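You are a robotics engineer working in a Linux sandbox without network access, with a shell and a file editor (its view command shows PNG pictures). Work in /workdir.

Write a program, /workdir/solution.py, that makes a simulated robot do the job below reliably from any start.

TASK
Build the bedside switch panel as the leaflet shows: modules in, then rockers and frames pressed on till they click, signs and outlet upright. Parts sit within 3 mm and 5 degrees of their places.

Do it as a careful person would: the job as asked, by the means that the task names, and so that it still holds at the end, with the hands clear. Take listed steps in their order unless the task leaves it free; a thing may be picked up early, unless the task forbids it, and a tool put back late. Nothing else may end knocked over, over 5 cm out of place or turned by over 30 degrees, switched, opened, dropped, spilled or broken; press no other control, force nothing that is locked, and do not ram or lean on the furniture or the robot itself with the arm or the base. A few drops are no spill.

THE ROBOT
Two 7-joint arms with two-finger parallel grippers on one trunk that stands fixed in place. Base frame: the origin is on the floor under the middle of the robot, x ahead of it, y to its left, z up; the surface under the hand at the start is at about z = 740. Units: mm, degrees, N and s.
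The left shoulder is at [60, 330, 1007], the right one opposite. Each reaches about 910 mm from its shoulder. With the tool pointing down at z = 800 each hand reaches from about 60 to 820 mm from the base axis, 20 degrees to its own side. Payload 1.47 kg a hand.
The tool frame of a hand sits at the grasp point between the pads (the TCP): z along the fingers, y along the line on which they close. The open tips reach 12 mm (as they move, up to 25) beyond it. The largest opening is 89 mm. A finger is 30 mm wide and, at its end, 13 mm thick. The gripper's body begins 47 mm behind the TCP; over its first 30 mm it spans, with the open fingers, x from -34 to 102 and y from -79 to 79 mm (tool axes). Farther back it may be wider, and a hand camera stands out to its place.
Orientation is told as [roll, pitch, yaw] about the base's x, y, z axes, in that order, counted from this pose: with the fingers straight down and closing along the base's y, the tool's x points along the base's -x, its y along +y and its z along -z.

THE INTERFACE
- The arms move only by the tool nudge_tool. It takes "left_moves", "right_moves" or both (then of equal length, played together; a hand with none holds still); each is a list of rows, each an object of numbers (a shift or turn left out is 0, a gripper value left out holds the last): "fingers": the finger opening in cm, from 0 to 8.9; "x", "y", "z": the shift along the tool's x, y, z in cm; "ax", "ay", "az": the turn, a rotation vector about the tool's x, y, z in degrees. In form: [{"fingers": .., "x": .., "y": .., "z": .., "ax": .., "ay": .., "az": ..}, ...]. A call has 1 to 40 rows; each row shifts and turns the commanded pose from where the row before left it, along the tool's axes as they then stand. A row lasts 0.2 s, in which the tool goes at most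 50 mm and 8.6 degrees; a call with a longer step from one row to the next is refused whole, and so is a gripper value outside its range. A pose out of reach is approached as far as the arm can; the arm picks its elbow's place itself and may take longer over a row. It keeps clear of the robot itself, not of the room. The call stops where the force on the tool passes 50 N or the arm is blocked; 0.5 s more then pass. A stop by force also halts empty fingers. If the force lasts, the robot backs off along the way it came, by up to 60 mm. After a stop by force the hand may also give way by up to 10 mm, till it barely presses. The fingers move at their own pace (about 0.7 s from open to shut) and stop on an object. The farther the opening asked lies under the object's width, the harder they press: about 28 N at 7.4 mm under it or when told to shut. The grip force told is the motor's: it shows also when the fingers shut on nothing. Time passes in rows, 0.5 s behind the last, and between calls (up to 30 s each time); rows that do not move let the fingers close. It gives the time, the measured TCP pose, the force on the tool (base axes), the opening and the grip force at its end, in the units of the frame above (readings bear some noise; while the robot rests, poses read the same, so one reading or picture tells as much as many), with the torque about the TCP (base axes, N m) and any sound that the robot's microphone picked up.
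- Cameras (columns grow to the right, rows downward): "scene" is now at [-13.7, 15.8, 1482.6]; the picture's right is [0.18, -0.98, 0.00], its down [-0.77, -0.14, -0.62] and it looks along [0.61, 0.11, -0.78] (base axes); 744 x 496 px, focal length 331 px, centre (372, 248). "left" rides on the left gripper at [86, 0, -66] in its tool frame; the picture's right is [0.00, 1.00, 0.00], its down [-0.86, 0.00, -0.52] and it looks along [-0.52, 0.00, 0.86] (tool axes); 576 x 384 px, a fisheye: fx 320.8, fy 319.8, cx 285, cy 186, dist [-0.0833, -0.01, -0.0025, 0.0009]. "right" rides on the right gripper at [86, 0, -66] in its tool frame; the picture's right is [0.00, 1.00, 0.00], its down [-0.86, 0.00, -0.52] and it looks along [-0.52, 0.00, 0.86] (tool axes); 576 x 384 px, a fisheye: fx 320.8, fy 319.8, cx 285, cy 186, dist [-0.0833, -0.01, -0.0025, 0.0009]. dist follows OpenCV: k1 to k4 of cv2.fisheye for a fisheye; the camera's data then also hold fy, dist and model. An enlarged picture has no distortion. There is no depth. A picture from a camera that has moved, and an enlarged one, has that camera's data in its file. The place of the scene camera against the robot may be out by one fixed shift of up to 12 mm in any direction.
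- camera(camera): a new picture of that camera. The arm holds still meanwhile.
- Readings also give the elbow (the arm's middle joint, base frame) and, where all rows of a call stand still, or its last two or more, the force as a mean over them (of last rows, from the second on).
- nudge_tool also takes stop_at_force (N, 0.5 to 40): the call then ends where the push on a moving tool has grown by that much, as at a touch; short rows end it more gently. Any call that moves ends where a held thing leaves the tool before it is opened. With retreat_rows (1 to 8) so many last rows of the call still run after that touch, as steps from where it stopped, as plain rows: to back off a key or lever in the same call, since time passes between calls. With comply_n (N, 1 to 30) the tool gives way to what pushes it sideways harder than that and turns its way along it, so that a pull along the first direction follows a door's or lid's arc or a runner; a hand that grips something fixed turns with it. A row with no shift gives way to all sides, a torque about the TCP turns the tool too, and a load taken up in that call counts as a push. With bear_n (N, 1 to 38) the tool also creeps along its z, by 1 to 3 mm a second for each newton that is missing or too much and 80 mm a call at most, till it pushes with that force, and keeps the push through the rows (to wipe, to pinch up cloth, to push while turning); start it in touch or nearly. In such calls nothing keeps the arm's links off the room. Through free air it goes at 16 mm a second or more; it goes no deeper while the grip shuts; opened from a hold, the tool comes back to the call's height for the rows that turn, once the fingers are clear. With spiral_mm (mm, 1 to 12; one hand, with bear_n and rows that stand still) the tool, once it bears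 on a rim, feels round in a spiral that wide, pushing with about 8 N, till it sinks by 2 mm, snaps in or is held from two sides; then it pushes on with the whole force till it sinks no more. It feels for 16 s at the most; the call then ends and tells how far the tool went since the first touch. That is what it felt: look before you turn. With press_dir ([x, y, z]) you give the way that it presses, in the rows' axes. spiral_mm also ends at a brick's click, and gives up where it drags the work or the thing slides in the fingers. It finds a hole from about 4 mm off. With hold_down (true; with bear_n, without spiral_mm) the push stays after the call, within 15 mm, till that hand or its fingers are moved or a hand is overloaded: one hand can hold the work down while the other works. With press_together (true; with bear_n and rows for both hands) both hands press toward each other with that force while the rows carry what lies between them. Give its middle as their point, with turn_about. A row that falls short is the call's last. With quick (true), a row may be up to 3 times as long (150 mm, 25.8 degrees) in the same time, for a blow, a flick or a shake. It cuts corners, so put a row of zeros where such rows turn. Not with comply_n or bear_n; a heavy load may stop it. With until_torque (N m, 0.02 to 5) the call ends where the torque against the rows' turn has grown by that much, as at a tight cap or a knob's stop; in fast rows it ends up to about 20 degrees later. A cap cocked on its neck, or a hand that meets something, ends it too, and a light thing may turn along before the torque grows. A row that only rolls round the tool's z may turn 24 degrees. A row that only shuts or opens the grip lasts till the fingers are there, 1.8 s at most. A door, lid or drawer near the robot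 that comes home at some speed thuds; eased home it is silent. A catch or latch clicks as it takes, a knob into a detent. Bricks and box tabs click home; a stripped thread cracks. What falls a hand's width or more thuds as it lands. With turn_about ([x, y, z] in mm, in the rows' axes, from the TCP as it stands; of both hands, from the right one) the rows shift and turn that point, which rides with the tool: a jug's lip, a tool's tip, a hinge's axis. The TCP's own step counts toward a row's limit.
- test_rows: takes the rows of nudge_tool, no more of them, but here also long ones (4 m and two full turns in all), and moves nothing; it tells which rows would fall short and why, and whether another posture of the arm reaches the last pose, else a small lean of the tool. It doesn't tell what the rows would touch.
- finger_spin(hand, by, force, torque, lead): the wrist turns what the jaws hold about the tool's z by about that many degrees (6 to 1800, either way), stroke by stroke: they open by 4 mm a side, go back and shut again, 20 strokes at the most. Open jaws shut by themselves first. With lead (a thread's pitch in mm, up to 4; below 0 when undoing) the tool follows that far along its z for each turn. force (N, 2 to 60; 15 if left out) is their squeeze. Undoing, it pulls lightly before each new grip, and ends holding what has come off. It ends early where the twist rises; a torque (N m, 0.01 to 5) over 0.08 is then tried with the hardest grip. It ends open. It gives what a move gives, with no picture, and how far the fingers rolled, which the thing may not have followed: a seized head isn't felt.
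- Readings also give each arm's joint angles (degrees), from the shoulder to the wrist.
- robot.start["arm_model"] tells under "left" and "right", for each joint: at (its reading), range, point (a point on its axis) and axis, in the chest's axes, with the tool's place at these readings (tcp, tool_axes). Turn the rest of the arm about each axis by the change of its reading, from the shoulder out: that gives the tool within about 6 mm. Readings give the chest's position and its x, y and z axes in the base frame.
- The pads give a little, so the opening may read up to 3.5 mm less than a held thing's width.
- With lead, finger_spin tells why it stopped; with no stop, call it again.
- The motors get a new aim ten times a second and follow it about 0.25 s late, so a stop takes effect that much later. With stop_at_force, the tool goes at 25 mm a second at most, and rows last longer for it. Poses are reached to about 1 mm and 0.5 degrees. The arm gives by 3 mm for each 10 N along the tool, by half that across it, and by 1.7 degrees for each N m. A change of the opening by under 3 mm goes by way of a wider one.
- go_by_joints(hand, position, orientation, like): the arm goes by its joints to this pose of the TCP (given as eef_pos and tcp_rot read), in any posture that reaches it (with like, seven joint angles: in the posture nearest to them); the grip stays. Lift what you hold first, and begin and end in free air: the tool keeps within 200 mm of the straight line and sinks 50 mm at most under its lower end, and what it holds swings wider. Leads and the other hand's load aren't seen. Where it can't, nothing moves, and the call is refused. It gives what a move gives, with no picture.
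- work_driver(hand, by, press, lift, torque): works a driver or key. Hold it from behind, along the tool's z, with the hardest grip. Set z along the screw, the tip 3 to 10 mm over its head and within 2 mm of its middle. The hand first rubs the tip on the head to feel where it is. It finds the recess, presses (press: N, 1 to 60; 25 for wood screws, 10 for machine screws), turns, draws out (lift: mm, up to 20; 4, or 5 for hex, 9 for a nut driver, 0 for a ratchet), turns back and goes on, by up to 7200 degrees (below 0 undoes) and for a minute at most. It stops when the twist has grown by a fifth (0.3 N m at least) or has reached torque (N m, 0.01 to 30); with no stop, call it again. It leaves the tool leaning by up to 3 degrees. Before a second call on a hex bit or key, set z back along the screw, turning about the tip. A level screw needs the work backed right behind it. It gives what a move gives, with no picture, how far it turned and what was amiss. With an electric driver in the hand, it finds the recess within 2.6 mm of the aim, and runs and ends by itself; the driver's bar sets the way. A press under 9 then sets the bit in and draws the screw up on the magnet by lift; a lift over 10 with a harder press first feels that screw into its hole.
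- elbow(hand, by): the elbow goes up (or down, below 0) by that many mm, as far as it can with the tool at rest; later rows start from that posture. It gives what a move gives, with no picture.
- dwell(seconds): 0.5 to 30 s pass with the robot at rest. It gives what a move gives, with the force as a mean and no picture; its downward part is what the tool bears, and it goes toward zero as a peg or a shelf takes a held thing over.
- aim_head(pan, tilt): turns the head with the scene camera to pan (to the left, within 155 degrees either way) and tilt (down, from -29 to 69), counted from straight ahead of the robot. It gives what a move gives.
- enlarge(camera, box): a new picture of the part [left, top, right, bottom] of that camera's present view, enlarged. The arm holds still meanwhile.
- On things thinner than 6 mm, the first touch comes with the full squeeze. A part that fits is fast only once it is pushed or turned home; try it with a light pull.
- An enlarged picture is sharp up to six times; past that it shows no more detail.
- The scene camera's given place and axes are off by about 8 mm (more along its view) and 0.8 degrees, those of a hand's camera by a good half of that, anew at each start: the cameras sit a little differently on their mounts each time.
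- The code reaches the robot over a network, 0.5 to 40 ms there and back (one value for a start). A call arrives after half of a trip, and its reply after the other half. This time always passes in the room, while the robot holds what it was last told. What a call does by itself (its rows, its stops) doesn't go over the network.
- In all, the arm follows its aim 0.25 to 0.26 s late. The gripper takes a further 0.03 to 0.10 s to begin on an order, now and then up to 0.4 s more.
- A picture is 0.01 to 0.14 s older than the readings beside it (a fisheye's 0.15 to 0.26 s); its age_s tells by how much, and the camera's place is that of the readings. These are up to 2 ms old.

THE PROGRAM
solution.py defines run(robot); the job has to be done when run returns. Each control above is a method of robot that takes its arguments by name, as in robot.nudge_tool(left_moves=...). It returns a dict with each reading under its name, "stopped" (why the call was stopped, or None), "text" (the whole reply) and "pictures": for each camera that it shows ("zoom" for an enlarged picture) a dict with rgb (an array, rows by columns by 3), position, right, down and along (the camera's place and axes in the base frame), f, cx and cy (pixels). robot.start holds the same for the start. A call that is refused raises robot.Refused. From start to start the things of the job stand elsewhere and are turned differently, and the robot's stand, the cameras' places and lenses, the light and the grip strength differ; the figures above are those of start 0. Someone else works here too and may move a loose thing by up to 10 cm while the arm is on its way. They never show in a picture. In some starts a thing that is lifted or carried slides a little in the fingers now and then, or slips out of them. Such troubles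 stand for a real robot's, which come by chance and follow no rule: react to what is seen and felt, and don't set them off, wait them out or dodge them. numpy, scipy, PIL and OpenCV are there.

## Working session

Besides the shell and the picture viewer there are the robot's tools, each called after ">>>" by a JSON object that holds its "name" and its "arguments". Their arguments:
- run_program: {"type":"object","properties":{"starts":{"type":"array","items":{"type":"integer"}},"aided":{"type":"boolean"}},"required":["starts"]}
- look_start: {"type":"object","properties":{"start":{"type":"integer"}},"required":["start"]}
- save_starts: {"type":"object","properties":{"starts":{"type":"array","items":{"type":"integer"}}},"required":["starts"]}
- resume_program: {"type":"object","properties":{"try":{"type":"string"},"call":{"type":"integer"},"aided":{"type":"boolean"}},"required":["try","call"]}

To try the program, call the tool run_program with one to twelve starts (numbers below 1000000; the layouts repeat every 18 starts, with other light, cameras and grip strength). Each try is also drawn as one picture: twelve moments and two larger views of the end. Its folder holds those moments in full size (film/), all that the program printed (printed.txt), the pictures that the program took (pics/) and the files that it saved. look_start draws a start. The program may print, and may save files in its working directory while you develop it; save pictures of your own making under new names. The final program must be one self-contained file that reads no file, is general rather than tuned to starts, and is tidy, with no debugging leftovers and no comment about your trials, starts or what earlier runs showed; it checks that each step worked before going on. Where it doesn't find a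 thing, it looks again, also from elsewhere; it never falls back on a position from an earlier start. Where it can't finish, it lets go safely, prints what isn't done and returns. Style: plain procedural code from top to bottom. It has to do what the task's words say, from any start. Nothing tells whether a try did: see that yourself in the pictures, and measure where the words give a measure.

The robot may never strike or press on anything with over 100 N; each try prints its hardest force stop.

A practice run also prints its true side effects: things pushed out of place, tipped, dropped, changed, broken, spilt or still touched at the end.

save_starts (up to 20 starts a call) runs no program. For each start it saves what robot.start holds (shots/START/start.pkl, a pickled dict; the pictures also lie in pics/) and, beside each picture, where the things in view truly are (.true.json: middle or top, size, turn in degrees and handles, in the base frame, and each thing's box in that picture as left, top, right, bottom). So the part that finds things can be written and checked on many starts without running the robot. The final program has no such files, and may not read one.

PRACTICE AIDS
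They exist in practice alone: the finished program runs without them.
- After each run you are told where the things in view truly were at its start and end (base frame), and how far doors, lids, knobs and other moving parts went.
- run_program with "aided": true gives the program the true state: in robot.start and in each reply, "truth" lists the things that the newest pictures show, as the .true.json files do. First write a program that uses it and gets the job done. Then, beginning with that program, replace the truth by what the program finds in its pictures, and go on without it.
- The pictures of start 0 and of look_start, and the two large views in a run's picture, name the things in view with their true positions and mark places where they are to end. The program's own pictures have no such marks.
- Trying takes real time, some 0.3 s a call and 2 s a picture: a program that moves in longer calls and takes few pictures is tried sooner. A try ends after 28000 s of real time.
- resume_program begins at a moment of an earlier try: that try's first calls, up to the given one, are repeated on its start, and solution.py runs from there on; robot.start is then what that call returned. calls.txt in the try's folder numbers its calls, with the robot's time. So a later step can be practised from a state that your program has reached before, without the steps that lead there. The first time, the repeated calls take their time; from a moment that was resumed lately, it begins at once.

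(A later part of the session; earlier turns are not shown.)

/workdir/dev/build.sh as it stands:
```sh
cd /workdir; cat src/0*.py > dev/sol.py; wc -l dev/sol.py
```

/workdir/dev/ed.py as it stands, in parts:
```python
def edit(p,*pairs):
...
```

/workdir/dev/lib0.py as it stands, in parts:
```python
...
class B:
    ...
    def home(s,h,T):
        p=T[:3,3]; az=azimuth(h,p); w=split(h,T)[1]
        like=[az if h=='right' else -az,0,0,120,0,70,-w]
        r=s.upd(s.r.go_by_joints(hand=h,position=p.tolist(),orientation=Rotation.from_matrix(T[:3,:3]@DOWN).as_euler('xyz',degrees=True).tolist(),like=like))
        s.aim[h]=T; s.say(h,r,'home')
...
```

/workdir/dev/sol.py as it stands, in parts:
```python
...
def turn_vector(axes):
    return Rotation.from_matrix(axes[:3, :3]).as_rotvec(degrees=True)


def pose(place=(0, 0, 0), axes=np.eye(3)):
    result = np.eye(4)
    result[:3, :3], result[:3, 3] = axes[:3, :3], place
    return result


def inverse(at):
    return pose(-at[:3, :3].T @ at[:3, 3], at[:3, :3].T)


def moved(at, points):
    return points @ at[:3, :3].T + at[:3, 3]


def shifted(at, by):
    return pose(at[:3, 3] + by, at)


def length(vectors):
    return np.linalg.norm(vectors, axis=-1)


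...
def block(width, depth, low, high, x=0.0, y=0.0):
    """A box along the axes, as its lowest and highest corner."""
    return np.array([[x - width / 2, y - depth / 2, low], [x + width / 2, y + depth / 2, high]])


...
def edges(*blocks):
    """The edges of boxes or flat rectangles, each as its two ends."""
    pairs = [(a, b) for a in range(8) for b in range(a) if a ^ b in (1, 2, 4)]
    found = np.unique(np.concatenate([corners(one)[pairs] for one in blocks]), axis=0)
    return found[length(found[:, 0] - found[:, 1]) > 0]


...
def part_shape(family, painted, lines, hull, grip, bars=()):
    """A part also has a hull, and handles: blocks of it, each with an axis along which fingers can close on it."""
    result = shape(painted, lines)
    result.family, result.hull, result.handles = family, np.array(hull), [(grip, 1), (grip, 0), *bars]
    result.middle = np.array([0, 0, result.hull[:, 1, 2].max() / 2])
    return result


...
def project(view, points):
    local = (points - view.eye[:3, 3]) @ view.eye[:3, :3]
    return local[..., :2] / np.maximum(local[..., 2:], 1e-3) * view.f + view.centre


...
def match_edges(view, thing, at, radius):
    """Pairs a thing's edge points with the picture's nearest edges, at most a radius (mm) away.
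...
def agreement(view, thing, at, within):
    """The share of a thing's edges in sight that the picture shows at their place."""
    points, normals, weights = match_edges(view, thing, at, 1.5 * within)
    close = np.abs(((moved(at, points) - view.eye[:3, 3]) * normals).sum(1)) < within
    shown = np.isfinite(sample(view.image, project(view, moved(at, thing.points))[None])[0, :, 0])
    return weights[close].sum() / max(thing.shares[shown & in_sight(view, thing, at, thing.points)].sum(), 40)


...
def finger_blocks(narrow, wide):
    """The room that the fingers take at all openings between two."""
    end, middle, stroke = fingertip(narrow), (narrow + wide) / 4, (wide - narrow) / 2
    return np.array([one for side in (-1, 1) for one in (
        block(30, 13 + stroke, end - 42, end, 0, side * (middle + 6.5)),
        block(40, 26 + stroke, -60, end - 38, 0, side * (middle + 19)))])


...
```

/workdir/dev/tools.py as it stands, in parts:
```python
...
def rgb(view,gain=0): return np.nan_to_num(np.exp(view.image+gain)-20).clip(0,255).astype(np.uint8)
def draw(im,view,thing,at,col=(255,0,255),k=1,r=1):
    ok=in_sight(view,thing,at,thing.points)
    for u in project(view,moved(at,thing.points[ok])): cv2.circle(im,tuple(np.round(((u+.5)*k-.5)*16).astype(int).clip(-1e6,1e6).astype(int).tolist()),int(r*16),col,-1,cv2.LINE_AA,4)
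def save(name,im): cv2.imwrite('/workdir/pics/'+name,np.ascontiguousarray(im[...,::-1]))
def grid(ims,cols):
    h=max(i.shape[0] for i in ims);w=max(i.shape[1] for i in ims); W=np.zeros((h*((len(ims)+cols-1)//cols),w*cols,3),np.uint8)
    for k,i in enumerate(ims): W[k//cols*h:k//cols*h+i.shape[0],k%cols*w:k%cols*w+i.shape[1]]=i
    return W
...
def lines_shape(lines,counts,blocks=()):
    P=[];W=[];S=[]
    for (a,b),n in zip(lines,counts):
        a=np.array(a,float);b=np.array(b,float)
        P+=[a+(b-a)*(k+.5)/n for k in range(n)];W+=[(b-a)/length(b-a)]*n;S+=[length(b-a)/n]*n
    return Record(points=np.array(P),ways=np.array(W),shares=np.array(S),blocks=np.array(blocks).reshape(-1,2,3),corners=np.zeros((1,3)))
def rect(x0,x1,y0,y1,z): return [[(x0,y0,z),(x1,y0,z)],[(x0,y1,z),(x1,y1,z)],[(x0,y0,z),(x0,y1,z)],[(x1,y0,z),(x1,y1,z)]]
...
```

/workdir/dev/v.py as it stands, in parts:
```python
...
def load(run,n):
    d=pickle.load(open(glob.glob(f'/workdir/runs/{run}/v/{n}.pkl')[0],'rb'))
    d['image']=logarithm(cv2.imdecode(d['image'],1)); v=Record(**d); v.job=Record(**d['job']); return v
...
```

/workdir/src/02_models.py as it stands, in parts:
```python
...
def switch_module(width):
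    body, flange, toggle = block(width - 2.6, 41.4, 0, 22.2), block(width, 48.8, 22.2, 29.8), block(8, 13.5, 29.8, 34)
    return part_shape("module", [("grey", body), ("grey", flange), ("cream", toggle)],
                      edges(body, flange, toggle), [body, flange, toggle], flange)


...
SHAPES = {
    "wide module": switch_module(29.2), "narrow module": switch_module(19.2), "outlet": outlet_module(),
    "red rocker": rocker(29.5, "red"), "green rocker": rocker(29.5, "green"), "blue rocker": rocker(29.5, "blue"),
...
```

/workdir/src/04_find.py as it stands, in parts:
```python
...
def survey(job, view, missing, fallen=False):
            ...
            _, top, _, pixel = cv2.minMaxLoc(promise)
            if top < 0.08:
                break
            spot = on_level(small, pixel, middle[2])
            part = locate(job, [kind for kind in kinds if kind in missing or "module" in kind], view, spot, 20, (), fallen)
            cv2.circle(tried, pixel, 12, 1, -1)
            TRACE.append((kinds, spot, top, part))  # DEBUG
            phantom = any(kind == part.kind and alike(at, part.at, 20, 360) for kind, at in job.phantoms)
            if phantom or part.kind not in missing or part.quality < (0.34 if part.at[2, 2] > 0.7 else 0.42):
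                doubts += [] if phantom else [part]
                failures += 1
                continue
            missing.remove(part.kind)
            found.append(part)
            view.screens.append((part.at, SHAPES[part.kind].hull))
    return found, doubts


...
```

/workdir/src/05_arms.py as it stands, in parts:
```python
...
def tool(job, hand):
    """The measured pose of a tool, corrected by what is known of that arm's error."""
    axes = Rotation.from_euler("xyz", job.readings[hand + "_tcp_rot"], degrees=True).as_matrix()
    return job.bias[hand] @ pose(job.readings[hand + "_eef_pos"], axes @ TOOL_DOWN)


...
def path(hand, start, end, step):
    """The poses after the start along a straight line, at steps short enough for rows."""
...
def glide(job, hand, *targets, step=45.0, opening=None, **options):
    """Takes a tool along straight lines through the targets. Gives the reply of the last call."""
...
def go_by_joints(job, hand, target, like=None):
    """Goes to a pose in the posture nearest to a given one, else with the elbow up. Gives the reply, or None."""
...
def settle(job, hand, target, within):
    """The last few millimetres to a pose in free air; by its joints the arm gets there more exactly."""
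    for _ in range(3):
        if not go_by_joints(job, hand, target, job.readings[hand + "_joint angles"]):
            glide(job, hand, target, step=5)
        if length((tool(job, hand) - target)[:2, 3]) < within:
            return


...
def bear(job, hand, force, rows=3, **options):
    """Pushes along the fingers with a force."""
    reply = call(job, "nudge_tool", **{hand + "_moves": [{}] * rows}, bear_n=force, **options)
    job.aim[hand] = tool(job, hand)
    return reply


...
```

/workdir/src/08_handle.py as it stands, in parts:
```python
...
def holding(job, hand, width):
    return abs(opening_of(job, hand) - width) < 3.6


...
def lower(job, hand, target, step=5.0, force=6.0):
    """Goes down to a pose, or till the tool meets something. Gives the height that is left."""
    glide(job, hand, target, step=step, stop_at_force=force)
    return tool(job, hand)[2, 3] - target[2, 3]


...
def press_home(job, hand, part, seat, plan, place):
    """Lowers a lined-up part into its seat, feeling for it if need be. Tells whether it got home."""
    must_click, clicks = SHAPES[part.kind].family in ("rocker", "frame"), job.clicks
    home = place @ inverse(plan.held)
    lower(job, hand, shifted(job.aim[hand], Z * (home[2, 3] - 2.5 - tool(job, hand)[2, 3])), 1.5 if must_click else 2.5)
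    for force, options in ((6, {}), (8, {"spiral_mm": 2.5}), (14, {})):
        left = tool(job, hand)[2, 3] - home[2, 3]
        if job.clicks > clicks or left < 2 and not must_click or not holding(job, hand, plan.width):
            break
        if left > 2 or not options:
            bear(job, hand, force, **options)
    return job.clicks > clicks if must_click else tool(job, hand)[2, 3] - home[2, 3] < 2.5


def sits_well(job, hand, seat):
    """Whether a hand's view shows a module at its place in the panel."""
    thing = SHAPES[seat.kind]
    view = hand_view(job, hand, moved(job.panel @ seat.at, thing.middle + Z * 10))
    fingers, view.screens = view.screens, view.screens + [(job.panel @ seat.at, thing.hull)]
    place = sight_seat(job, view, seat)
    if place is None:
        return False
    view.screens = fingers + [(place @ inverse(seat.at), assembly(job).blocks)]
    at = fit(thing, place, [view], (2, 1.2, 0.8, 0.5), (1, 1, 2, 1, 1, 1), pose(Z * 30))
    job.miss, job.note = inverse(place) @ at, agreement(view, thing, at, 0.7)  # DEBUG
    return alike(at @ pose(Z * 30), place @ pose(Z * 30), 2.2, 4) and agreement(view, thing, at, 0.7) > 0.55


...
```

```bash
cd /workdir; cat dev/v.py; cat dev/tools.py | head -60; grep -n "held v" runs/019_start16/log.txt | head -24 | cut -c1-130
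```

```text
"""show stored views: v.py run n n n"""
from tools import *
def load(run,n):
    d=pickle.load(open(glob.glob(f'/workdir/runs/{run}/v/{n}.pkl')[0],'rb'))
    d['image']=logarithm(cv2.imdecode(d['image'],1)); v=Record(**d); v.job=Record(**d['job']); return v
def locs(run):
    out=[]
    with open(f'/workdir/runs/{run}/v/locate.pkl','rb') as f:
        while True:
            try: out.append(pickle.load(f))
            except EOFError: return out
if __name__=='__main__':
    ims=[]
    for a in sys.argv[1:]:
        if not a.isdigit(): run=a; L=locs(run); continue
        v=load(run,a); im=rgb(v).copy()
        for l in L:
            if l[0]==int(a) and hasattr(l[-1],'at'): draw(im,v,SHAPES[l[-1].kind],l[-1].at,(255,0,255) if l[-1].quality>.4 else (0,255,255),r=.9)
        k=440/im.shape[0]; im=cv2.resize(im,None,fx=k,fy=k,interpolation=cv2.INTER_AREA)
        cv2.putText(im,f'{a} {v.by}',(3,14),0,.5,(255,255,0),1); ims.append(im)
    save('v.png',grid(ims,min(3,len(ims))))
import sys,glob,pickle,json,time
sys.path.insert(0,'/workdir/dev')
from sol import *
np.set_printoptions(suppress=True,precision=2,linewidth=170)
def scene(s):
    out,_=pickle.load(open(glob.glob(f'/workdir/runs/01[123]_start{s}/scene.pkl')[0],'rb'))
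    tiles=out[1:]
    return stitched(view_of(out[0]),[view_of(t) for t in tiles])
def rgb(view,gain=0): return np.nan_to_num(np.exp(view.image+gain)-20).clip(0,255).astype(np.uint8)
def draw(im,view,thing,at,col=(255,0,255),k=1,r=1):
    ok=in_sight(view,thing,at,thing.points)
    for u in project(view,moved(at,thing.points[ok])): cv2.circle(im,tuple(np.round(((u+.5)*k-.5)*16).astype(int).clip(-1e6,1e6).astype(int).tolist()),int(r*16),col,-1,cv2.LINE_AA,4)
def save(name,im): cv2.imwrite('/workdir/pics/'+name,np.ascontiguousarray(im[...,::-1]))
def grid(ims,cols):
    h=max(i.shape[0] for i in ims);w=max(i.shape[1] for i in ims); W=np.zeros((h*((len(ims)+cols-1)//cols),w*cols,3),np.uint8)
    for k,i in enumerate(ims): W[k//cols*h:k//cols*h+i.shape[0],k%cols*w:k%cols*w+i.shape[1]]=i
    return W
def truth(s):
    out=[]
    for c in ('scene','left','right'):
        for t in json.load(open(f'/workdir/shots/{s%18}/pics/000_{c}.true.json'))['things']:
            if not any(o['name']==t['name'] and o['centre']==t['centre'] for o in out): out.append(t)
    return out
def show(at): return f"{np.round(at[:3,3],1)} yaw {bearing(at[:3,0]):.1f} up {np.round(at[:3,2],2)}"
def aligned(s):
    v=scene(s); P,_=rough_panel(v)
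    Q=fit(PANEL,P,[v],(8,6,4,3),(10,10,12,1,1,4)); Q=fit(PANEL,Q,[v],(2,1.5,1),(10,10,12,1,1,4))
    K=pose([Q[0,3],Q[1,3],PANEL_TOP],turn(Z*-90)); v.eye=K@inverse(Q)@v.eye
    return v,K
def lines_shape(lines,counts,blocks=()):
    P=[];W=[];S=[]
    for (a,b),n in zip(lines,counts):
        a=np.array(a,float);b=np.array(b,float)
        P+=[a+(b-a)*(k+.5)/n for k in range(n)];W+=[(b-a)/length(b-a)]*n;S+=[length(b-a)/n]*n
    return Record(points=np.array(P),ways=np.array(W),shares=np.array(S),blocks=np.array(blocks).reshape(-1,2,3),corners=np.zeros((1,3)))
def rect(x0,x1,y0,y1,z): return [[(x0,y0,z),(x1,y0,z)],[(x0,y1,z),(x1,y1,z)],[(x0,y0,z),(x0,y1,z)],[(x1,y0,z),(x1,y1,z)]]
def fit_dims(fn,d0,cases,radii,sig=3,spacing=4):
    """fn(d)->(lines,blocks); cases=[(view,pose)] with fixed poses"""
    d=np.array(d0,float); counts=[max(1,round(length(np.subtract(b,a))/spacing)) for a,b in fn(d)[0]]
    for r in radii:
        sh=lines_shape(fn(d)[0],counts,fn(d)[1]); obs=[]
        for v,at in cases:
            p,n,w=match_edges(v,sh,at,r); idx=length(p[:,None]-sh.points).argmin(1) if len(p) else np.zeros(0,int); obs.append((idx,n,w))
        def res(e):
            P=lines_shape(fn(e)[0],counts).points
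            return np.concatenate([((moved(at,P[i])-v.eye[:3,3])*n).sum(1)*np.sqrt(w/spacing) for (v,at),(i,n,w) in zip(cases,obs)]+[(e-d0)/sig*.2])
        d=least_squares(res,d,loss='cauchy',f_scale=r/3).x
    return d,np.median(np.abs(res(d)))
def prepared(s):
    v=scene(s); v.eye,K=pickle.load(open(f'/tmp/al{s}.pkl','rb'))
    pts=np.array([(x+dx,y,0.) for x in BAYS for y in (-30,30) for dx in (-20,0,20)])
    v.white=np.nanmedian(sample(v.image,project(v,moved(K,pts))[None])[0],0)
    return v,Record(panel=K,mat=K@pose((0,82.4,-28)))
def logged(z): return Record(**{**z,'image':logarithm(z['image'])})
30:  99.4 c64   held v 11 [-1.6  0.3 -1.6] r[-0.3 -1.8  0.1] q0.64 in tool [-1.2  0.6 48.7]
33: 104.4 c70   held v 12 [-0.3  0.3  0.1] r[0.  0.2 0.3] q0.75 in tool [-1.5  0.4 48.7]
35: 108.0 c75   held v 13 [ 0.2 -0.2 -0. ] r[-0.1 -0.1 -0. ] q0.71 in tool [-1.3  0.6 48.7]
54: 137.9 c97   held v 16 [-1.1 -0.6 -1.6] r[-0.5 -0.8  0.4] q0.65 in tool [-5.3  0.5 48.5]
57: 143.7 c104   held v 17 [-0.4 -0.1 -0.1] r[ 0.1  0.4 -0.6] q0.73 in tool [-5.6  0.5 48.6]
59: 148.1 c109   held v 18 [ 0.2 -0.1 -0.2] r[-0.  -0.5  0.4] q0.58 in tool [-5.4  0.6 48.8]
79: 176.5 c130   held v 21 [-0.4 -0.2 -2. ] r[ 0.2 -1.8  0.6] q0.67 in tool [-0.7  0.2 48.8]
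82: 182.2 c137   held v 22 [ 0.  -0.   0.4] r[-0.2  0.   0.1] q0.64 in tool [-0.7  0.2 48.4]
102: 214.8 c162   held v 25 [ 1.8  1.  -1.9] r[0.  0.2 0.4] q0.73 in tool [ 4.5  0.3 48.2]
105: 219.9 c167   held v 26 [0.5 0.5 0. ] r[ 0.2 -0.   0.3] q0.73 in tool [ 4.1  0.7 48.5]
107: 223.6 c172   held v 27 [ 0.1 -0.3 -0.7] r[ 0.2 -0.   0.1] q0.72 in tool [ 3.9  0.4 49.2]
122: 248.1 c192   held v 30 [0.1 0.4 0.1] r[0.1 0.2 0.2] q0.75 in tool [ 0.3  0.4 47. ]
125: 253.3 c197   held v 31 [ 0.1 -0.5  0.3] r[-0.8 -0.6 -0.7] q0.67 in tool [ 0.2 -0.3 47. ]
127: 255.8 c200   held v 32 [ 0.4  0.4 -0.7] r[ 0.2 -0.4  0.6] q0.63 in tool [-0.3  0.  47.6]
145: 295.6 c220   held v 35 [-0.3  1.2 -1.5] r[0.3 1.2 0.8] q0.66 in tool [-0.1  0.8 49. ]
148: 301.3 c227   held v 36 [0.1 0.  0.2] r[ 0.3 -0.2  0.3] q0.68 in tool [-0.2  0.8 48.9]
170: 360.9 c259   held v 40 [ 1.1  0.  -1.2] r[0.2 0.8 0.5] q0.66 in tool [-9.8  0.5 47.7]
173: 365.2 c264   held v 41 [-1.5  0.3  0.9] r[0.5 0.4 0.5] q0.65 in tool [-8.2  0.6 47.1]
175: 367.5 c267   held v 42 [ 0.8  0.3 -0.1] r[ 0.3 -0.5  0.4] q0.66 in tool [-9.1  1.  47.2]
177: 371.2 c272   held v 43 [ 0.9 -0.  -0.4] r[ 0.3 -0.3  0.1] q0.70 in tool [-10.    1.   47.6]
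191: 398.4 c290   held v 46 [-0.6  0.2 -2.1] r[0.5 0.4 0.2] q0.60 in tool [-9.   0.1 49.9]
194: 402.9 c295   held v 47 [ 0.1  0.1 -0.1] r[-0.  -0.4  0.3] q0.52 in tool [-9.   0.  50.1]
213: 432.0 c316   held v 50 [ 1.3  0.6 -0.4] r[ 0.5 -0.4  0.1] q0.57 in tool [-0.6  0.6 26.3]
216: 436.4 c321   held v 51 [ 0.3 -0.1  0.1] r[0.1 0.2 0.3] q0.61 in tool [-0.8  0.4 26.4]
```

```bash
cd /workdir; cat > dev/t19.py <<'E'
from v import *
def helds(run):
    out=[]
    with open(f'/workdir/runs/{run}/v/held.pkl','rb') as f:
        while True:
            try: out.append(pickle.load(f))
            except EOFError: return out
if __name__=='__main__':
    ims=[]
    for a in sys.argv[1:]:
        if not a.isdigit(): run=a; H={h[0]:h for h in helds(run)}; continue
        v=load(run,a); _,kind,guess,scr,at=H[int(a)]; v.screens=scr
        th=SHAPES[kind]; P=project(v,moved(at,th.corners)); lo=(P.min(0)-25).astype(int).clip(0); hi=(P.max(0)+45).astype(int)
        k=3; im=cv2.resize(rgb(v,.4),None,fx=k,fy=k,interpolation=cv2.INTER_CUBIC); raw=im.copy()
        draw(im,v,th,at,k=k,r=1.6)
        draw(im,v,PANEL,v.job.panel,(0,255,0),k=k,r=1.6)
        ims+=[im[lo[1]*k:hi[1]*k,lo[0]*k:hi[0]*k]]
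    save('v.png',grid(ims,2))
E
cd dev; python3 t19.py 019_start16 13 36; python3 -c "
import cv2;print(cv2.imread('/workdir/pics/v.png').shape)"
```

```text
(660, 1674, 3)
```

View /workdir/pics/v.png

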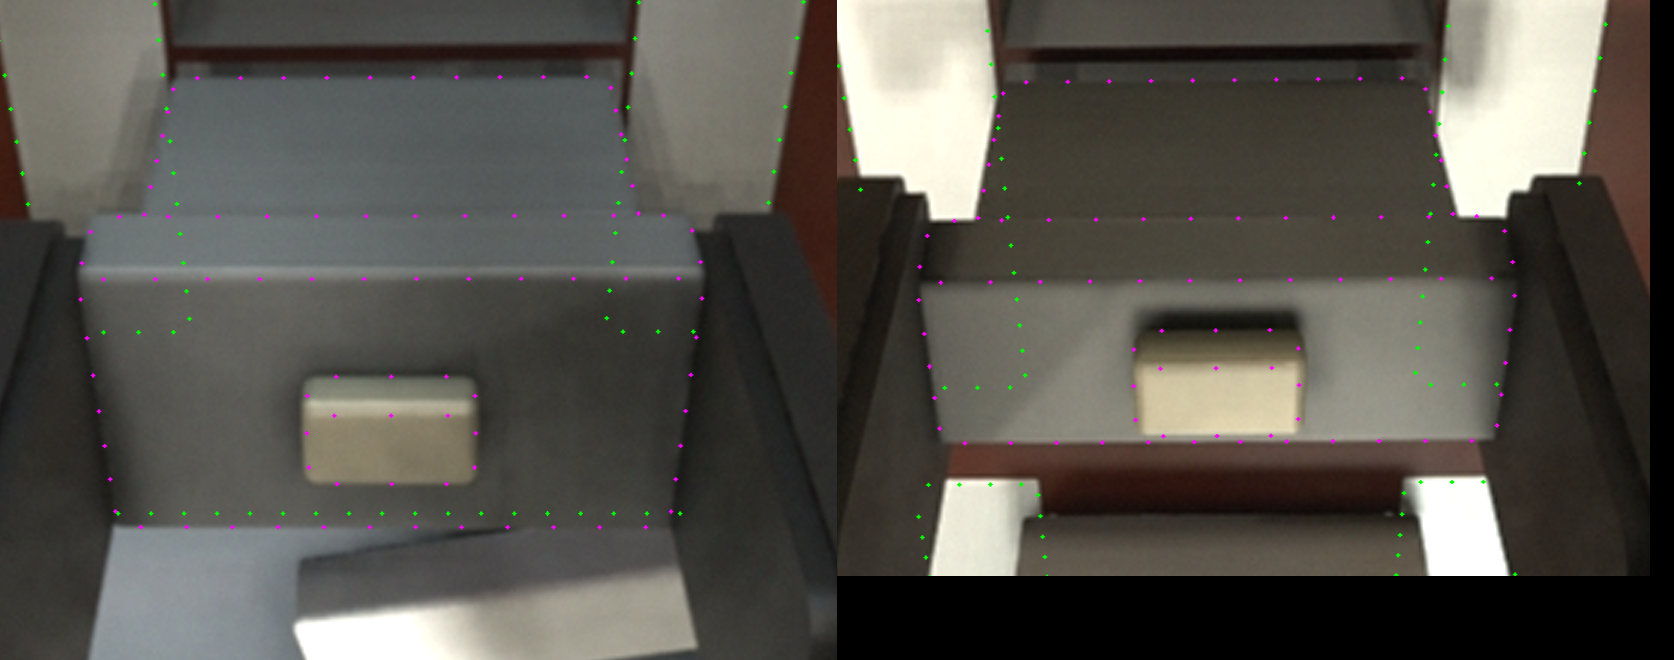

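```bash
cd /workdir; grep -h -E "take True|sits|examine True.*(module|outlet)" runs/019_start*/log.txt | cut -c12-130 | sed 's/  */ /g' | awk 'NR<=24 || (NR>36 && NR<=62)'
```

```text
 examine True wide module [383.2 374.2 750.2] y-2 u[ 2 -1 100] moved [2.2 1.3 0.1]
 take True off [ 0.1 -0.8 0.4] op 49.4
 sits True [-0.5 -0.4 -0. ] r[-0. 1.3 0. ] a0.97
 examine True wide module [639.4 18.5 740.1] y167 u[ 0 -3 100] moved [-1.1 -1. -0.2]
 take True off [-0. -0.8 0.2] op 49.4
 sits True [ 0.5 0.2 -0. ] r[ 0.1 -0.5 0.4] a0.97
 examine True wide module [498.7 -98.2 750.1] y90 u[ -1 -2 100] moved [-1. -1.1 0. ]
 take True off [-0.2 0.1 0.3] op 48.7
 sits True [-0.4 0.4 -0.6] r[-0. 0.4 0. ] a1.00
 examine True wide module [ 466.4 -306.1 750.1] y38 u[ 1 1 100] moved [-0. -0.5 -0. ]
 take True off [-0.5 -0.8 -0.3] op 49.3
 sits True [-0.2 -0. -0.2] r[-0.3 -0.1 -0.2] a1.00
 examine True outlet [ 361.3 -388.1 748.8] y-106 u[ 1 1 100] moved [-0.4 -1. -1.3]
 take True off [-0.2 -0.4 0.4] op 50.0
 sits True [ 0.6 -0. -0.2] r[ 0. -1. 0.3] a0.95
 examine True narrow module [490.5 -19.6 749.1] y150 u[ -2 0 100] moved [ 2.6 0.5 -1. ]
 take True off [-0.2 0.1 0.8] op 48.5
 sits True [ 0.1 -0. -0.3] r[ 0.4 -0.4 -0.9] a1.00
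 examine True narrow module [580.6 141.3 749.1] y97 u[ 0 1 100] moved [ 0.5 -0.7 -1. ]
 examine True narrow module [580.3 139.9 749.4] y97 u[ 1 1 100] moved [-0.3 -1.4 0.3]
 take True off [-0.7 1. 0.1] op 48.8
 sits True [ 0.4 -0.3 -0.7] r[ 0.2 -0.4 -0.3] a0.90
 examine True narrow module [ 294.2 -114. 741.1] y0 u[ 2 -2 100] moved [-2.1 -0.1 0.7]
 take True off [-0.1 -0.6 0.6] op 49.4
 take True off [0.4 1.3 1.4] op 86.1
 examine True wide module [534.2 348.7 749.5] y88 u[ 0 -1 100] moved [-0.2 -0.7 -0.7]
 examine True wide module [548.1 296.7 750.2] y92 u[ -1 0 100] moved [ 13.9 -52. 0.7]
 examine True wide module [548.3 296.6 749.5] y91 u[ 0 0 100] moved [ 0.2 -0.1 -0.6]
 take True off [-0.7 -0.8 0.3] op 49.1
 sits True [-0.5 0.3 -0.2] r[-0. -0. 0.] a1.00
 examine True wide module [548.4 132. 749.7] y90 u[ 0 0 100] moved [ 0.2 -0.2 -0.4]
 take True off [0.1 1. 0.1] op 49.0
 sits True [-0.5 -0.5 -0. ] r[ 0. 0.1 -0.2] a1.00
 examine True wide module [548.4 1.8 749.5] y90 u[ 0 0 100] moved [ 0.7 -0.8 -0.8]
 take True off [0.9 0.5 1.5] op 48.9
 sits True [-0.3 0.4 -0.2] r[-0.1 -0. 0. ] a1.00
 examine True wide module [688. -59. 739.9] y169 u[ 4 -3 100] moved [-6.1 4.2 -3.4]
 examine True wide module [688.2 -61.1 739.9] y169 u[ 0 -2 100] moved [ 0.3 -2.1 -0. ]
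 take True off [0.1 0.3 1.6] op 49.3
 sits True [ 0. -0.4 0. ] r[-0.1 -0.4 0.6] a1.00
 examine True outlet [ 400.6 -284.6 749. ] y-77 u[ 0 0 100] moved [-2. -0.6 -1.1]
 take True off [-0.5 0.2 -0.6] op 50.0
 sits True [ 0.3 0.4 -0.6] r[-0. -0.8 -0.2] a0.95
 examine True narrow module [547.9 201.5 748.9] y90 u[ 1 0 100] moved [-0.1 -0.7 -1.2]
 take True off [ 0.5 -0.2 -0. ] op 48.7
 sits True [-0.5 0.5 -0.4] r[ 0.1 0.4 -0.1] a1.00
 examine True narrow module [612.4 270.6 749. ] y88 u[ 0 0 100] moved [ 1. -0.2 -1.3]
 take True off [1.2 0.1 0.7] op 48.9
 sits True [-0.4 0.4 -0.6] r[ 0. 0.7 -0.1] a0.98
 examine True narrow module [561.6 54.9 749.2] y174 u[ 2 1 100] moved [-0.4 -0.4 -0.9]
```

```bash
cd /workdir/dev; cat > t20.py <<'E'
from t19 import *
import re
def cases(runs,kinds):
    out=[]
    for run in runs:
        first=True
        for n,kind,guess,scr,at in helds(run):
            if kind in kinds and at is not None:
                v=load(run,n); v.screens=scr; out.append((run,n,kind,v,at,guess))
    return out
def box_lines(x,y,z0,z1):
    return rect(-x,x,-y,y,z0)+rect(-x,x,-y,y,z1)+[[(a*x,b*y,z0),(a*x,b*y,z1)] for a in(-1,1) for b in(-1,1)]
if __name__=='__main__':
  for kind,w in (('wide module',29.2),('narrow module',19.2)):
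    C=cases(['019_start3','019_start16'],[kind])
    def fn(d):
        bx,by,bz,fx,fy,f0,f1,tx,ty,tz=d
        return box_lines(bx/2,by/2,bz,f0)+box_lines(fx/2,fy/2,f0,f1)+box_lines(tx/2,ty/2,f1,tz),[block(bx,by,bz,f0),block(fx,fy,f0,f1),block(tx,ty,f1,tz)]
    d0=np.array([w-2.6,41.4,0,w,48.8,22.2,29.8,8,13.5,34]); counts=[max(1,round(length(np.subtract(b,a))/3)) for a,b in fn(d0)[0]]
    sh=lines_shape(fn(d0)[0],counts,fn(d0)[1])
    # residual per line
    ids=np.concatenate([[k]*n for k,n in enumerate(counts)]); R={}
    for run,n,_,v,at,guess in C:
        p,nr,wt=match_edges(v,sh,at,1.0); idx=length(p[:,None]-sh.points).argmin(1)
        loc=nr@at[:3,:3]; miss=((moved(at,p)-v.eye[:3,3])*nr).sum(1)
        s=np.sign((inverse(at)@v.eye)[0,3])
        for i,l,m in zip(idx,loc,miss):
            P=sh.points[i]*[s,1,1]; l=l*[s,np.sign(P[1]) or 1,1]; W=np.abs(sh.ways[i]).argmax(); P[1]=abs(P[1]); P[W]=0
            k=np.abs(l*([1,1,0] if W!=1 else [1,0,0])).argmax(); sg=np.sign(l[k])
            R.setdefault((W,)+tuple(P.round(1).tolist()),[]).append((-m*sg,*(l*sg)))
    print(kind,len(C))
    for k,r in sorted(R.items()):
        r=np.array(r)
        if len(r)>10: print('xyz'[k[0]],k[1:],len(r),'edge is off by',np.median(r[:,0]).round(2),'sd',r[:,0].std().round(2),'along',r[:,1:].mean(0).round(2))
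E
python3 t20.py
```

```text
wide module 21
x (0.0, 6.8, 34.0) 126 edge is off by -0.16 sd 0.3 along [-0.    1.    0.08]
x (0.0, 24.4, 29.8) 420 edge is off by -0.04 sd 0.17 along [-0.    0.96  0.28]
y (-14.6, 0.0, 29.8) 335 edge is off by -0.02 sd 0.11 along [ 0.63 -0.   -0.78]
y (-4.0, 0.0, 34.0) 84 edge is off by 0.08 sd 0.04 along [ 0.65 -0.   -0.76]
y (4.0, 0.0, 29.8) 84 edge is off by -0.09 sd 0.07 along [ 0.7  -0.   -0.71]
y (4.0, 0.0, 34.0) 84 edge is off by 0.09 sd 0.13 along [ 0.68  0.   -0.73]
y (13.3, 0.0, 0.0) 292 edge is off by -0.02 sd 0.21 along [ 0.83 -0.   -0.55]
y (14.6, 0.0, 22.2) 323 edge is off by 0.07 sd 0.2 along [ 0.78  0.   -0.63]
y (14.6, 0.0, 29.8) 336 edge is off by -0.07 sd 0.14 along [ 0.75  0.   -0.66]
z (4.0, 6.8, 0.0) 42 edge is off by 0.26 sd 0.18 along [0.08 1.   0.  ]
z (13.3, 20.7, 0.0) 281 edge is off by 0.26 sd 0.24 along [0.27 0.96 0.  ]
z (14.6, 24.4, 0.0) 126 edge is off by 0.12 sd 0.21 along [0.31 0.95 0.  ]
narrow module 16
x (0.0, 6.8, 34.0) 96 edge is off by -0.08 sd 0.3 along [-0.    1.    0.08]
x (0.0, 24.4, 29.8) 192 edge is off by -0.0 sd 0.2 along [-0.    0.96  0.28]
y (-9.6, 0.0, 29.8) 244 edge is off by 0.05 sd 0.12 along [ 0.62  0.   -0.78]
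y (-4.0, 0.0, 34.0) 64 edge is off by -0.05 sd 0.19 along [ 0.62  0.   -0.78]
y (4.0, 0.0, 29.8) 64 edge is off by -0.06 sd 0.06 along [ 0.67 -0.   -0.74]
y (4.0, 0.0, 34.0) 64 edge is off by 0.33 sd 0.16 along [ 0.66  0.   -0.76]
y (8.3, 0.0, 0.0) 224 edge is off by -0.05 sd 0.17 along [ 0.79 -0.   -0.61]
y (9.6, 0.0, 22.2) 254 edge is off by 0.03 sd 0.19 along [ 0.73  0.   -0.69]
y (9.6, 0.0, 29.8) 256 edge is off by -0.03 sd 0.09 along [ 0.69  0.   -0.72]
z (4.0, 6.8, 0.0) 32 edge is off by 0.28 sd 0.2 along [0.07 1.   0.  ]
z (8.3, 20.7, 0.0) 223 edge is off by 0.31 sd 0.22 along [0.23 0.97 0.  ]
z (9.6, 24.4, 0.0) 96 edge is off by 0.06 sd 0.28 along [0.27 0.96 0.  ]
```

```bash
cd /workdir/dev; cat > t21.py <<'E'
from t20 import *
for kinds in (['wide module','narrow module'],['outlet'],[k for k in SHAPES if 'rocker' in k]):
  for run in ('019_start3','019_start16'):
    C=cases([run],kinds); D=[]
    for run,n,kind,v,at,guess in C:
        th=SHAPES[kind]; op=np.ptp(th.handles[0][0][:,1])-2
        v.screens=[(v.tool,finger_blocks(op,op))]
        b=fit(th,at,[v],(1.2,0.8,0.5),(3,1.5,2,1,3,2),pose(th.middle))
        T=inverse(v.tool); D.append(np.r_[(T@at)[:3,3],(T@b)[:3,3]-(T@at)[:3,3]])
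    D=np.array(D); print(kinds[0],run,len(D),'z',D[:,2].mean().round(2),'change',D[:,3:].mean(0),D[:,3:].std(0))
E
python3 t21.py
```

```text
wide module 019_start3 18 z 47.81 change [ 0.05 -0.13 -0.04] [0.25 0.26 0.22]
wide module 019_start16 19 z 48.56 change [ 0.07 -0.1  -0.05] [0.32 0.18 0.3 ]
outlet 019_start3 4 z 45.99 change [ 0.2  -0.01 -0.14] [0.14 0.08 0.1 ]
outlet 019_start16 3 z 47.19 change [ 0.07  0.12 -0.12] [0.12 0.12 0.14]
red rocker 019_start3 18 z 25.12 change [-0.26  0.11  0.21] [0.67 0.11 0.61]
red rocker 019_start16 21 z 27.32 change [ 0.32  0.01 -0.32] [0.56 0.11 0.55]
```

```bash
cd /workdir/dev; cat > t21.py <<'E'
from t20 import *
def sm(width,a,b,c,d,e):
    body, flange, toggle = block(width - 2.6, a, 0, c), block(width, b, c, d), block(8, 13.6, d, e)
    return part_shape("module", [("grey", body), ("grey", flange), ("cream", toggle)],edges(body, flange, toggle), [body, flange, toggle], flange)
for kind,w in (('wide module',29.0),('narrow module',19.0)):
  C=cases(['019_start3','019_start16'],[kind])
  for args in ((w,41.3,48.5,22.05,29.6,33.8),(w,41.4,48.4,22,29.5,33.8),(w,41.4,48.4,22,29.6,34)):
    th=sm(*args); D=[]
    for run,n,kind,v,at,guess in C:
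        b=fit(th,at,[v],(3,2,1.2,0.8,0.5),(3,1.5,2,1,3,2),pose(th.middle))
        T=inverse(v.tool); D.append(np.r_[(T@b)[:3,3]-(T@at)[:3,3],turn_vector(T@b@inverse(T@at)),agreement(v,th,b,.3)])
    D=np.array(D); print(args,'change',D.mean(0),D.std(0))
E
python3 t21.py
```

```text
(29.0, 41.3, 48.5, 22.05, 29.6, 33.8) change [ 0.52  0.05 -0.69 -0.14 -0.03 -0.15  0.83] [0.1  0.06 0.08 0.15 0.09 0.2  0.06]
(29.0, 41.4, 48.4, 22, 29.5, 33.8) change [ 0.68  0.05 -0.91 -0.16  0.03 -0.17  0.85] [0.11 0.11 0.11 0.2  0.09 0.22 0.05]
(29.0, 41.4, 48.4, 22, 29.6, 34) change [ 0.61  0.06 -0.77 -0.17  0.04 -0.17  0.84] [0.11 0.1  0.12 0.2  0.12 0.22 0.05]
(19.0, 41.3, 48.5, 22.05, 29.6, 33.8) change [ 0.59  0.03 -0.73 -0.05 -0.04 -0.06  0.87] [0.15 0.1  0.11 0.23 0.13 0.19 0.07]
(19.0, 41.4, 48.4, 22, 29.5, 33.8) change [ 0.79 -0.01 -0.97  0.04  0.02  0.02  0.88] [0.22 0.12 0.17 0.25 0.14 0.22 0.06]
(19.0, 41.4, 48.4, 22, 29.6, 34) change [ 0.66  0.02 -0.79 -0.01 -0.02 -0.03  0.87] [0.21 0.11 0.2  0.23 0.11 0.21 0.06]
```

```bash
cd /workdir; cat dev/t6.py; cat dev/ed.py; python3 - <<'E'
import sys; sys.path.insert(0,'dev')
from ed import edit
edit('src/02_models.py',
'''    body, flange, toggle = block(width - 2.6, 41.4, 0, 22.2), block(width, 48.8, 22.2, 29.8), block(8, 13.5, 29.8, 34)''',
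'''    body, flange, toggle = block(width - 2.6, 41.4, 0, 22), block(width, 48.4, 22, 29.6), block(8, 13.6, 29.6, 34)''',
'switch_module(29.2)','switch_module(29)','switch_module(19.2)','switch_module(19)')
edit('src/05_arms.py',
'''    for _ in range(3):
        if not go_by_joints(job, hand, target, job.readings[hand + "_joint angles"]):
            glide(job, hand, target, step=5)
        if length((tool(job, hand) - target)[:2, 3]) < within:
            return
''','''    aim = target
    for _ in range(4):
        if not go_by_joints(job, hand, aim, job.readings[hand + "_joint angles"]):
            glide(job, hand, aim, step=5)
        miss = (tool(job, hand) - target)[:3, 3] * (X + Y)
        if length(miss) < within:
            return
        aim = shifted(aim, -0.8 * np.clip(miss, -1.5, 1.5))
''')
edit('src/08_handle.py',
'''    lower(job, hand, shifted(job.aim[hand], Z * (home[2, 3] - 2.5 - tool(job, hand)[2, 3])), 1.5 if must_click else 2.5)
    for force, options in ((6, {}), (8, {"spiral_mm": 2.5}), (14, {})):
        left = tool(job, hand)[2, 3] - home[2, 3]
        if job.clicks > clicks or left < 2 and not must_click or not holding(job, hand, plan.width):
            break
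        if left > 2 or not options:
            bear(job, hand, force, **options)
    return job.clicks > clicks if must_click else tool(job, hand)[2, 3] - home[2, 3] < 2.5
''','''    left = sunk = math.inf
    for force, options in ((0, {}), (6, {}), (8, {"spiral_mm": 2.5}), (14, {})):
        if force and (left > 2 or not options):
            bear(job, hand, force, **options)
            sunk, left = left - (tool(job, hand) - home)[2, 3], (tool(job, hand) - home)[2, 3]
        if sunk > 2.5 and left > 2 and job.clicks == clicks:
            left = lower(job, hand, shifted(job.aim[hand], Z * ((home - tool(job, hand))[2, 3] - 2.5)), 2.5 - must_click)
            left = (tool(job, hand) - home)[2, 3]
        if job.clicks > clicks or left < 2 and not must_click or not holding(job, hand, plan.width):
            break
    drag = (tool(job, hand) - home)[:3, 3] * (X + Y)
    if left < 2.5 and length(drag) > 2.5:
        job.panel = shifted(job.panel, drag)
    return job.clicks > clicks if must_click else left < 2.5
''')
E
sh dev/build.sh
```

```text
from tools import *
import sol
cv2.setNumThreads(1)
ALL=['wide module']*4+['narrow module']*3+['outlet']+[c+' rocker' for c in 'red green blue orange yellow yellow purple'.split()]+['frame']*4
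def one(s):
    v,job=prepared(s)
    try: job.leaflet=pickle.load(open(f'/tmp/leaf{s}.pkl','rb'))
    except Exception: job.leaflet=find_leaflet(v,job.mat)[0]; pickle.dump(job.leaflet,open(f'/tmp/leaf{s}.pkl','wb'))
    v.screens=[(job.panel,[PANEL_BODY])]
    sol.TRACE.clear(); t=time.time(); job.phantoms=[]; F=survey(job,v,ALL)[0]; t=time.time()-t
    pickle.dump((F,job),open(f'/tmp/found{s}.pkl','wb'))
    T=truth(s); C=np.array([moved(p.at,SHAPES[p.kind].middle) for p in F]); TC=np.array([x['centre'] for x in T])
    D=TC[:,None]-C[None]; j=length(D).argmin(1); off=np.median(D[np.arange(len(T)),j],0)*[1,1,0]; D=D-off; j=length(D).argmin(1)
    msg=[]; ims=[]; v.screens=[]
    for i,x in enumerate(T):
        p=F[j[i]]; e=D[i,j[i]]; tilt=angle_between(p.at[:3,2],Z); w=SHAPES[p.kind].handles[0][0][1,0]*2
        if length(e)>3.5 or abs(tilt-x['tilt'])>8 or abs(w-x['size'][0])>2:
            c=TC[i]-off; a=from_above(v,c,45,2.5); im=rgb(a); lab='none'
            near=[q for _,_,_,q in sol.TRACE if hasattr(q,'at') and length(moved(q.at,SHAPES[q.kind].middle)-c)<30]
            if near:
                q=max(near,key=lambda q:q.worth); draw(im,a,SHAPES[q.kind],q.at,r=.7); lab=f'{q.kind[:8]} q{q.quality:.2f} t{angle_between(q.at[:3,2],Z):.0f}'
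            im=np.ascontiguousarray(np.rot90(im)); cv2.putText(im,f"{s} {x['name'][:6]} t{x['tilt']} e{length(e):.0f}",(2,12),0,.45,(0,255,255),1); cv2.putText(im,lab,(2,220),0,.45,(0,255,255),1); ims.append(im)
    rej=[round(float(p.quality),2) for k,_,_,p in sol.TRACE if not any(p is f for f in F)]
    a=from_above(v,job.mat[:3,3]+Z*10,(235,490),1); im=rgb(a)
    for p in F: draw(im,a,SHAPES[p.kind],p.at,r=.6)
    save(f'f{s}.png',np.rot90(im))
    return f"{s}:n={len(F)} {t:.0f}s q{min(p.quality for p in F):.2f} rej{len(rej)} {max(rej,default=0)} bad{len(ims)}",ims
if __name__=='__main__':
    from multiprocessing import Pool
    S=list(map(int,sys.argv[1:])) or list(range(18))+[18,23,30]
    R=list(Pool(2).imap(one,S)); print(' | '.join(r for r,_ in R)); ims=sum([i for _,i in R],[])
    if ims: save('m.png',grid(ims,8))
def edit(p,*pairs):
    p='/workdir/'+p; s=open(p).read()
    for a,b in zip(pairs[::2],pairs[1::2]):
        if isinstance(a,tuple):
            i=s.index(a[0]); j=s.index(a[1],i) if a[1] else len(s); s=s[:i]+b+s[j:]
        else:
            assert s.count(a)==1,(p,a,s.count(a)); s=s.replace(a,b)
    open(p,'w').write(s)
1695 dev/sol.py
```

```bash
cd /workdir; python3 - <<'E'
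import sys; sys.path.insert(0,'dev')
from ed import edit
edit('src/08_handle.py',
('    left = sunk = math.inf','def sits_well'),'''
    def gap():
        return (tool(job, hand) - home)[2, 3]

    def is_home():
        return job.clicks > clicks if must_click else gap() < 2.2

    def sink():
        lower(job, hand, shifted(job.aim[hand], Z * (-gap() - 2.5)), 1.5 if must_click else 2.5)

    sink()
    for force, options in ((6, {}), (8, {"spiral_mm": 2.5}), (14, {})):
        before = gap()
        if not is_home() and holding(job, hand, plan.width) and (before > 2 or not options):
            bear(job, hand, force, **options)
            if not is_home() and 2 < gap() < before - 2.5:
                sink()
    drag = (tool(job, hand) - home)[:3, 3] * (X + Y)
    if is_home() and length(drag) > 2.5:
        job.panel = shifted(job.panel, drag)
    return is_home()


''')
E
sh dev/build.sh; cd dev; sed -i 's/    rej=\[round(float(p.quality),2) for/    rej=[(round(float(p.quality),2),round(float(p.agreement),2)) for/; s/{max(rej,default=0)}/{sorted(set(r for r in rej if r[0]>.22),reverse=True)}/' t6.py; ls /tmp/al0.pkl; time python3 t6.py
```

```text
1702 dev/sol.py
/tmp/al0.pkl
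0:n=19 13s q0.49 rej0 [] bad0 | 1:n=19 12s q0.53 rej0 [] bad0 | 2:n=19 13s q0.43 rej0 [] bad1 | 3:n=18 17s q0.47 rej5 [(0.28, 0.88)] bad1 | 4:n=19 12s q0.45 rej0 [] bad0 | 5:n=19 14s q0.48 rej1 [(0.42, 0.55)] bad0 | 6:n=19 13s q0.41 rej1 [] bad1 | 7:n=19 13s q0.47 rej0 [] bad1 | 8:n=19 17s q0.48 rej5 [(0.33, 0.8), (0.32, 0.79)] bad1 | 9:n=19 14s q0.36 rej0 [] bad1 | 10:n=19 14s q0.49 rej0 [] bad0 | 11:n=17 19s q0.45 rej10 [(0.4, 0.94), (0.35, 0.84), (0.29, 0.83)] bad2 | 12:n=19 15s q0.42 rej2 [] bad0 | 13:n=19 14s q0.37 rej0 [] bad1 | 14:n=19 13s q0.59 rej0 [] bad0 | 15:n=19 13s q0.36 rej0 [] bad0 | 16:n=19 13s q0.44 rej0 [] bad0 | 17:n=19 12s q0.52 rej0 [] bad0 | 18:n=19 13s q0.36 rej0 [] bad0 | 23:n=19 14s q0.41 rej0 [] bad0 | 30:n=19 13s q0.41 rej1 [(0.25, 0.62)] bad0
real	2m44.689s
user	5m14.514s
sys	0m3.303s
```

```bash
cd /workdir; python3 - <<'E'
import sys; sys.path.insert(0,'dev')
from ed import edit
edit('src/04_find.py',
'''            if phantom or part.kind not in missing or part.quality < (0.34 if part.at[2, 2] > 0.7 else 0.42):
''','''            enough = 0.27 if part.agreement > 0.82 else 0.34 if part.at[2, 2] > 0.7 else 0.42
            if phantom or part.kind not in missing or part.quality < enough:
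''')
E
sh dev/build.sh; cd dev; python3 t6.py 3 8 11 2 6 7 9 13
```

```text
1703 dev/sol.py
3:n=19 11s q0.28 rej0 [] bad0 | 8:n=19 15s q0.48 rej5 [(0.33, 0.8), (0.32, 0.79)] bad1 | 11:n=19 14s q0.29 rej5 [] bad0 | 2:n=19 14s q0.43 rej0 [] bad1 | 6:n=19 14s q0.41 rej1 [] bad1 | 7:n=19 13s q0.47 rej0 [] bad1 | 9:n=19 14s q0.36 rej0 [] bad1 | 13:n=19 12s q0.37 rej0 [] bad1
```

View /workdir/pics/m.png

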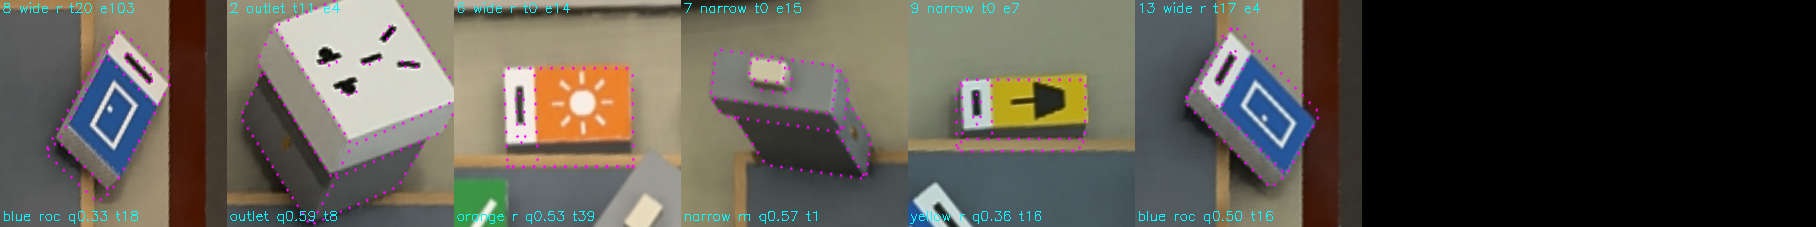

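```bash
cd /workdir; sed -i 's/0.27 if part.agreement > 0.82/0.27 if part.agreement > 0.78/' src/04_find.py; sh dev/build.sh
```

```text
1703 dev/sol.py
```

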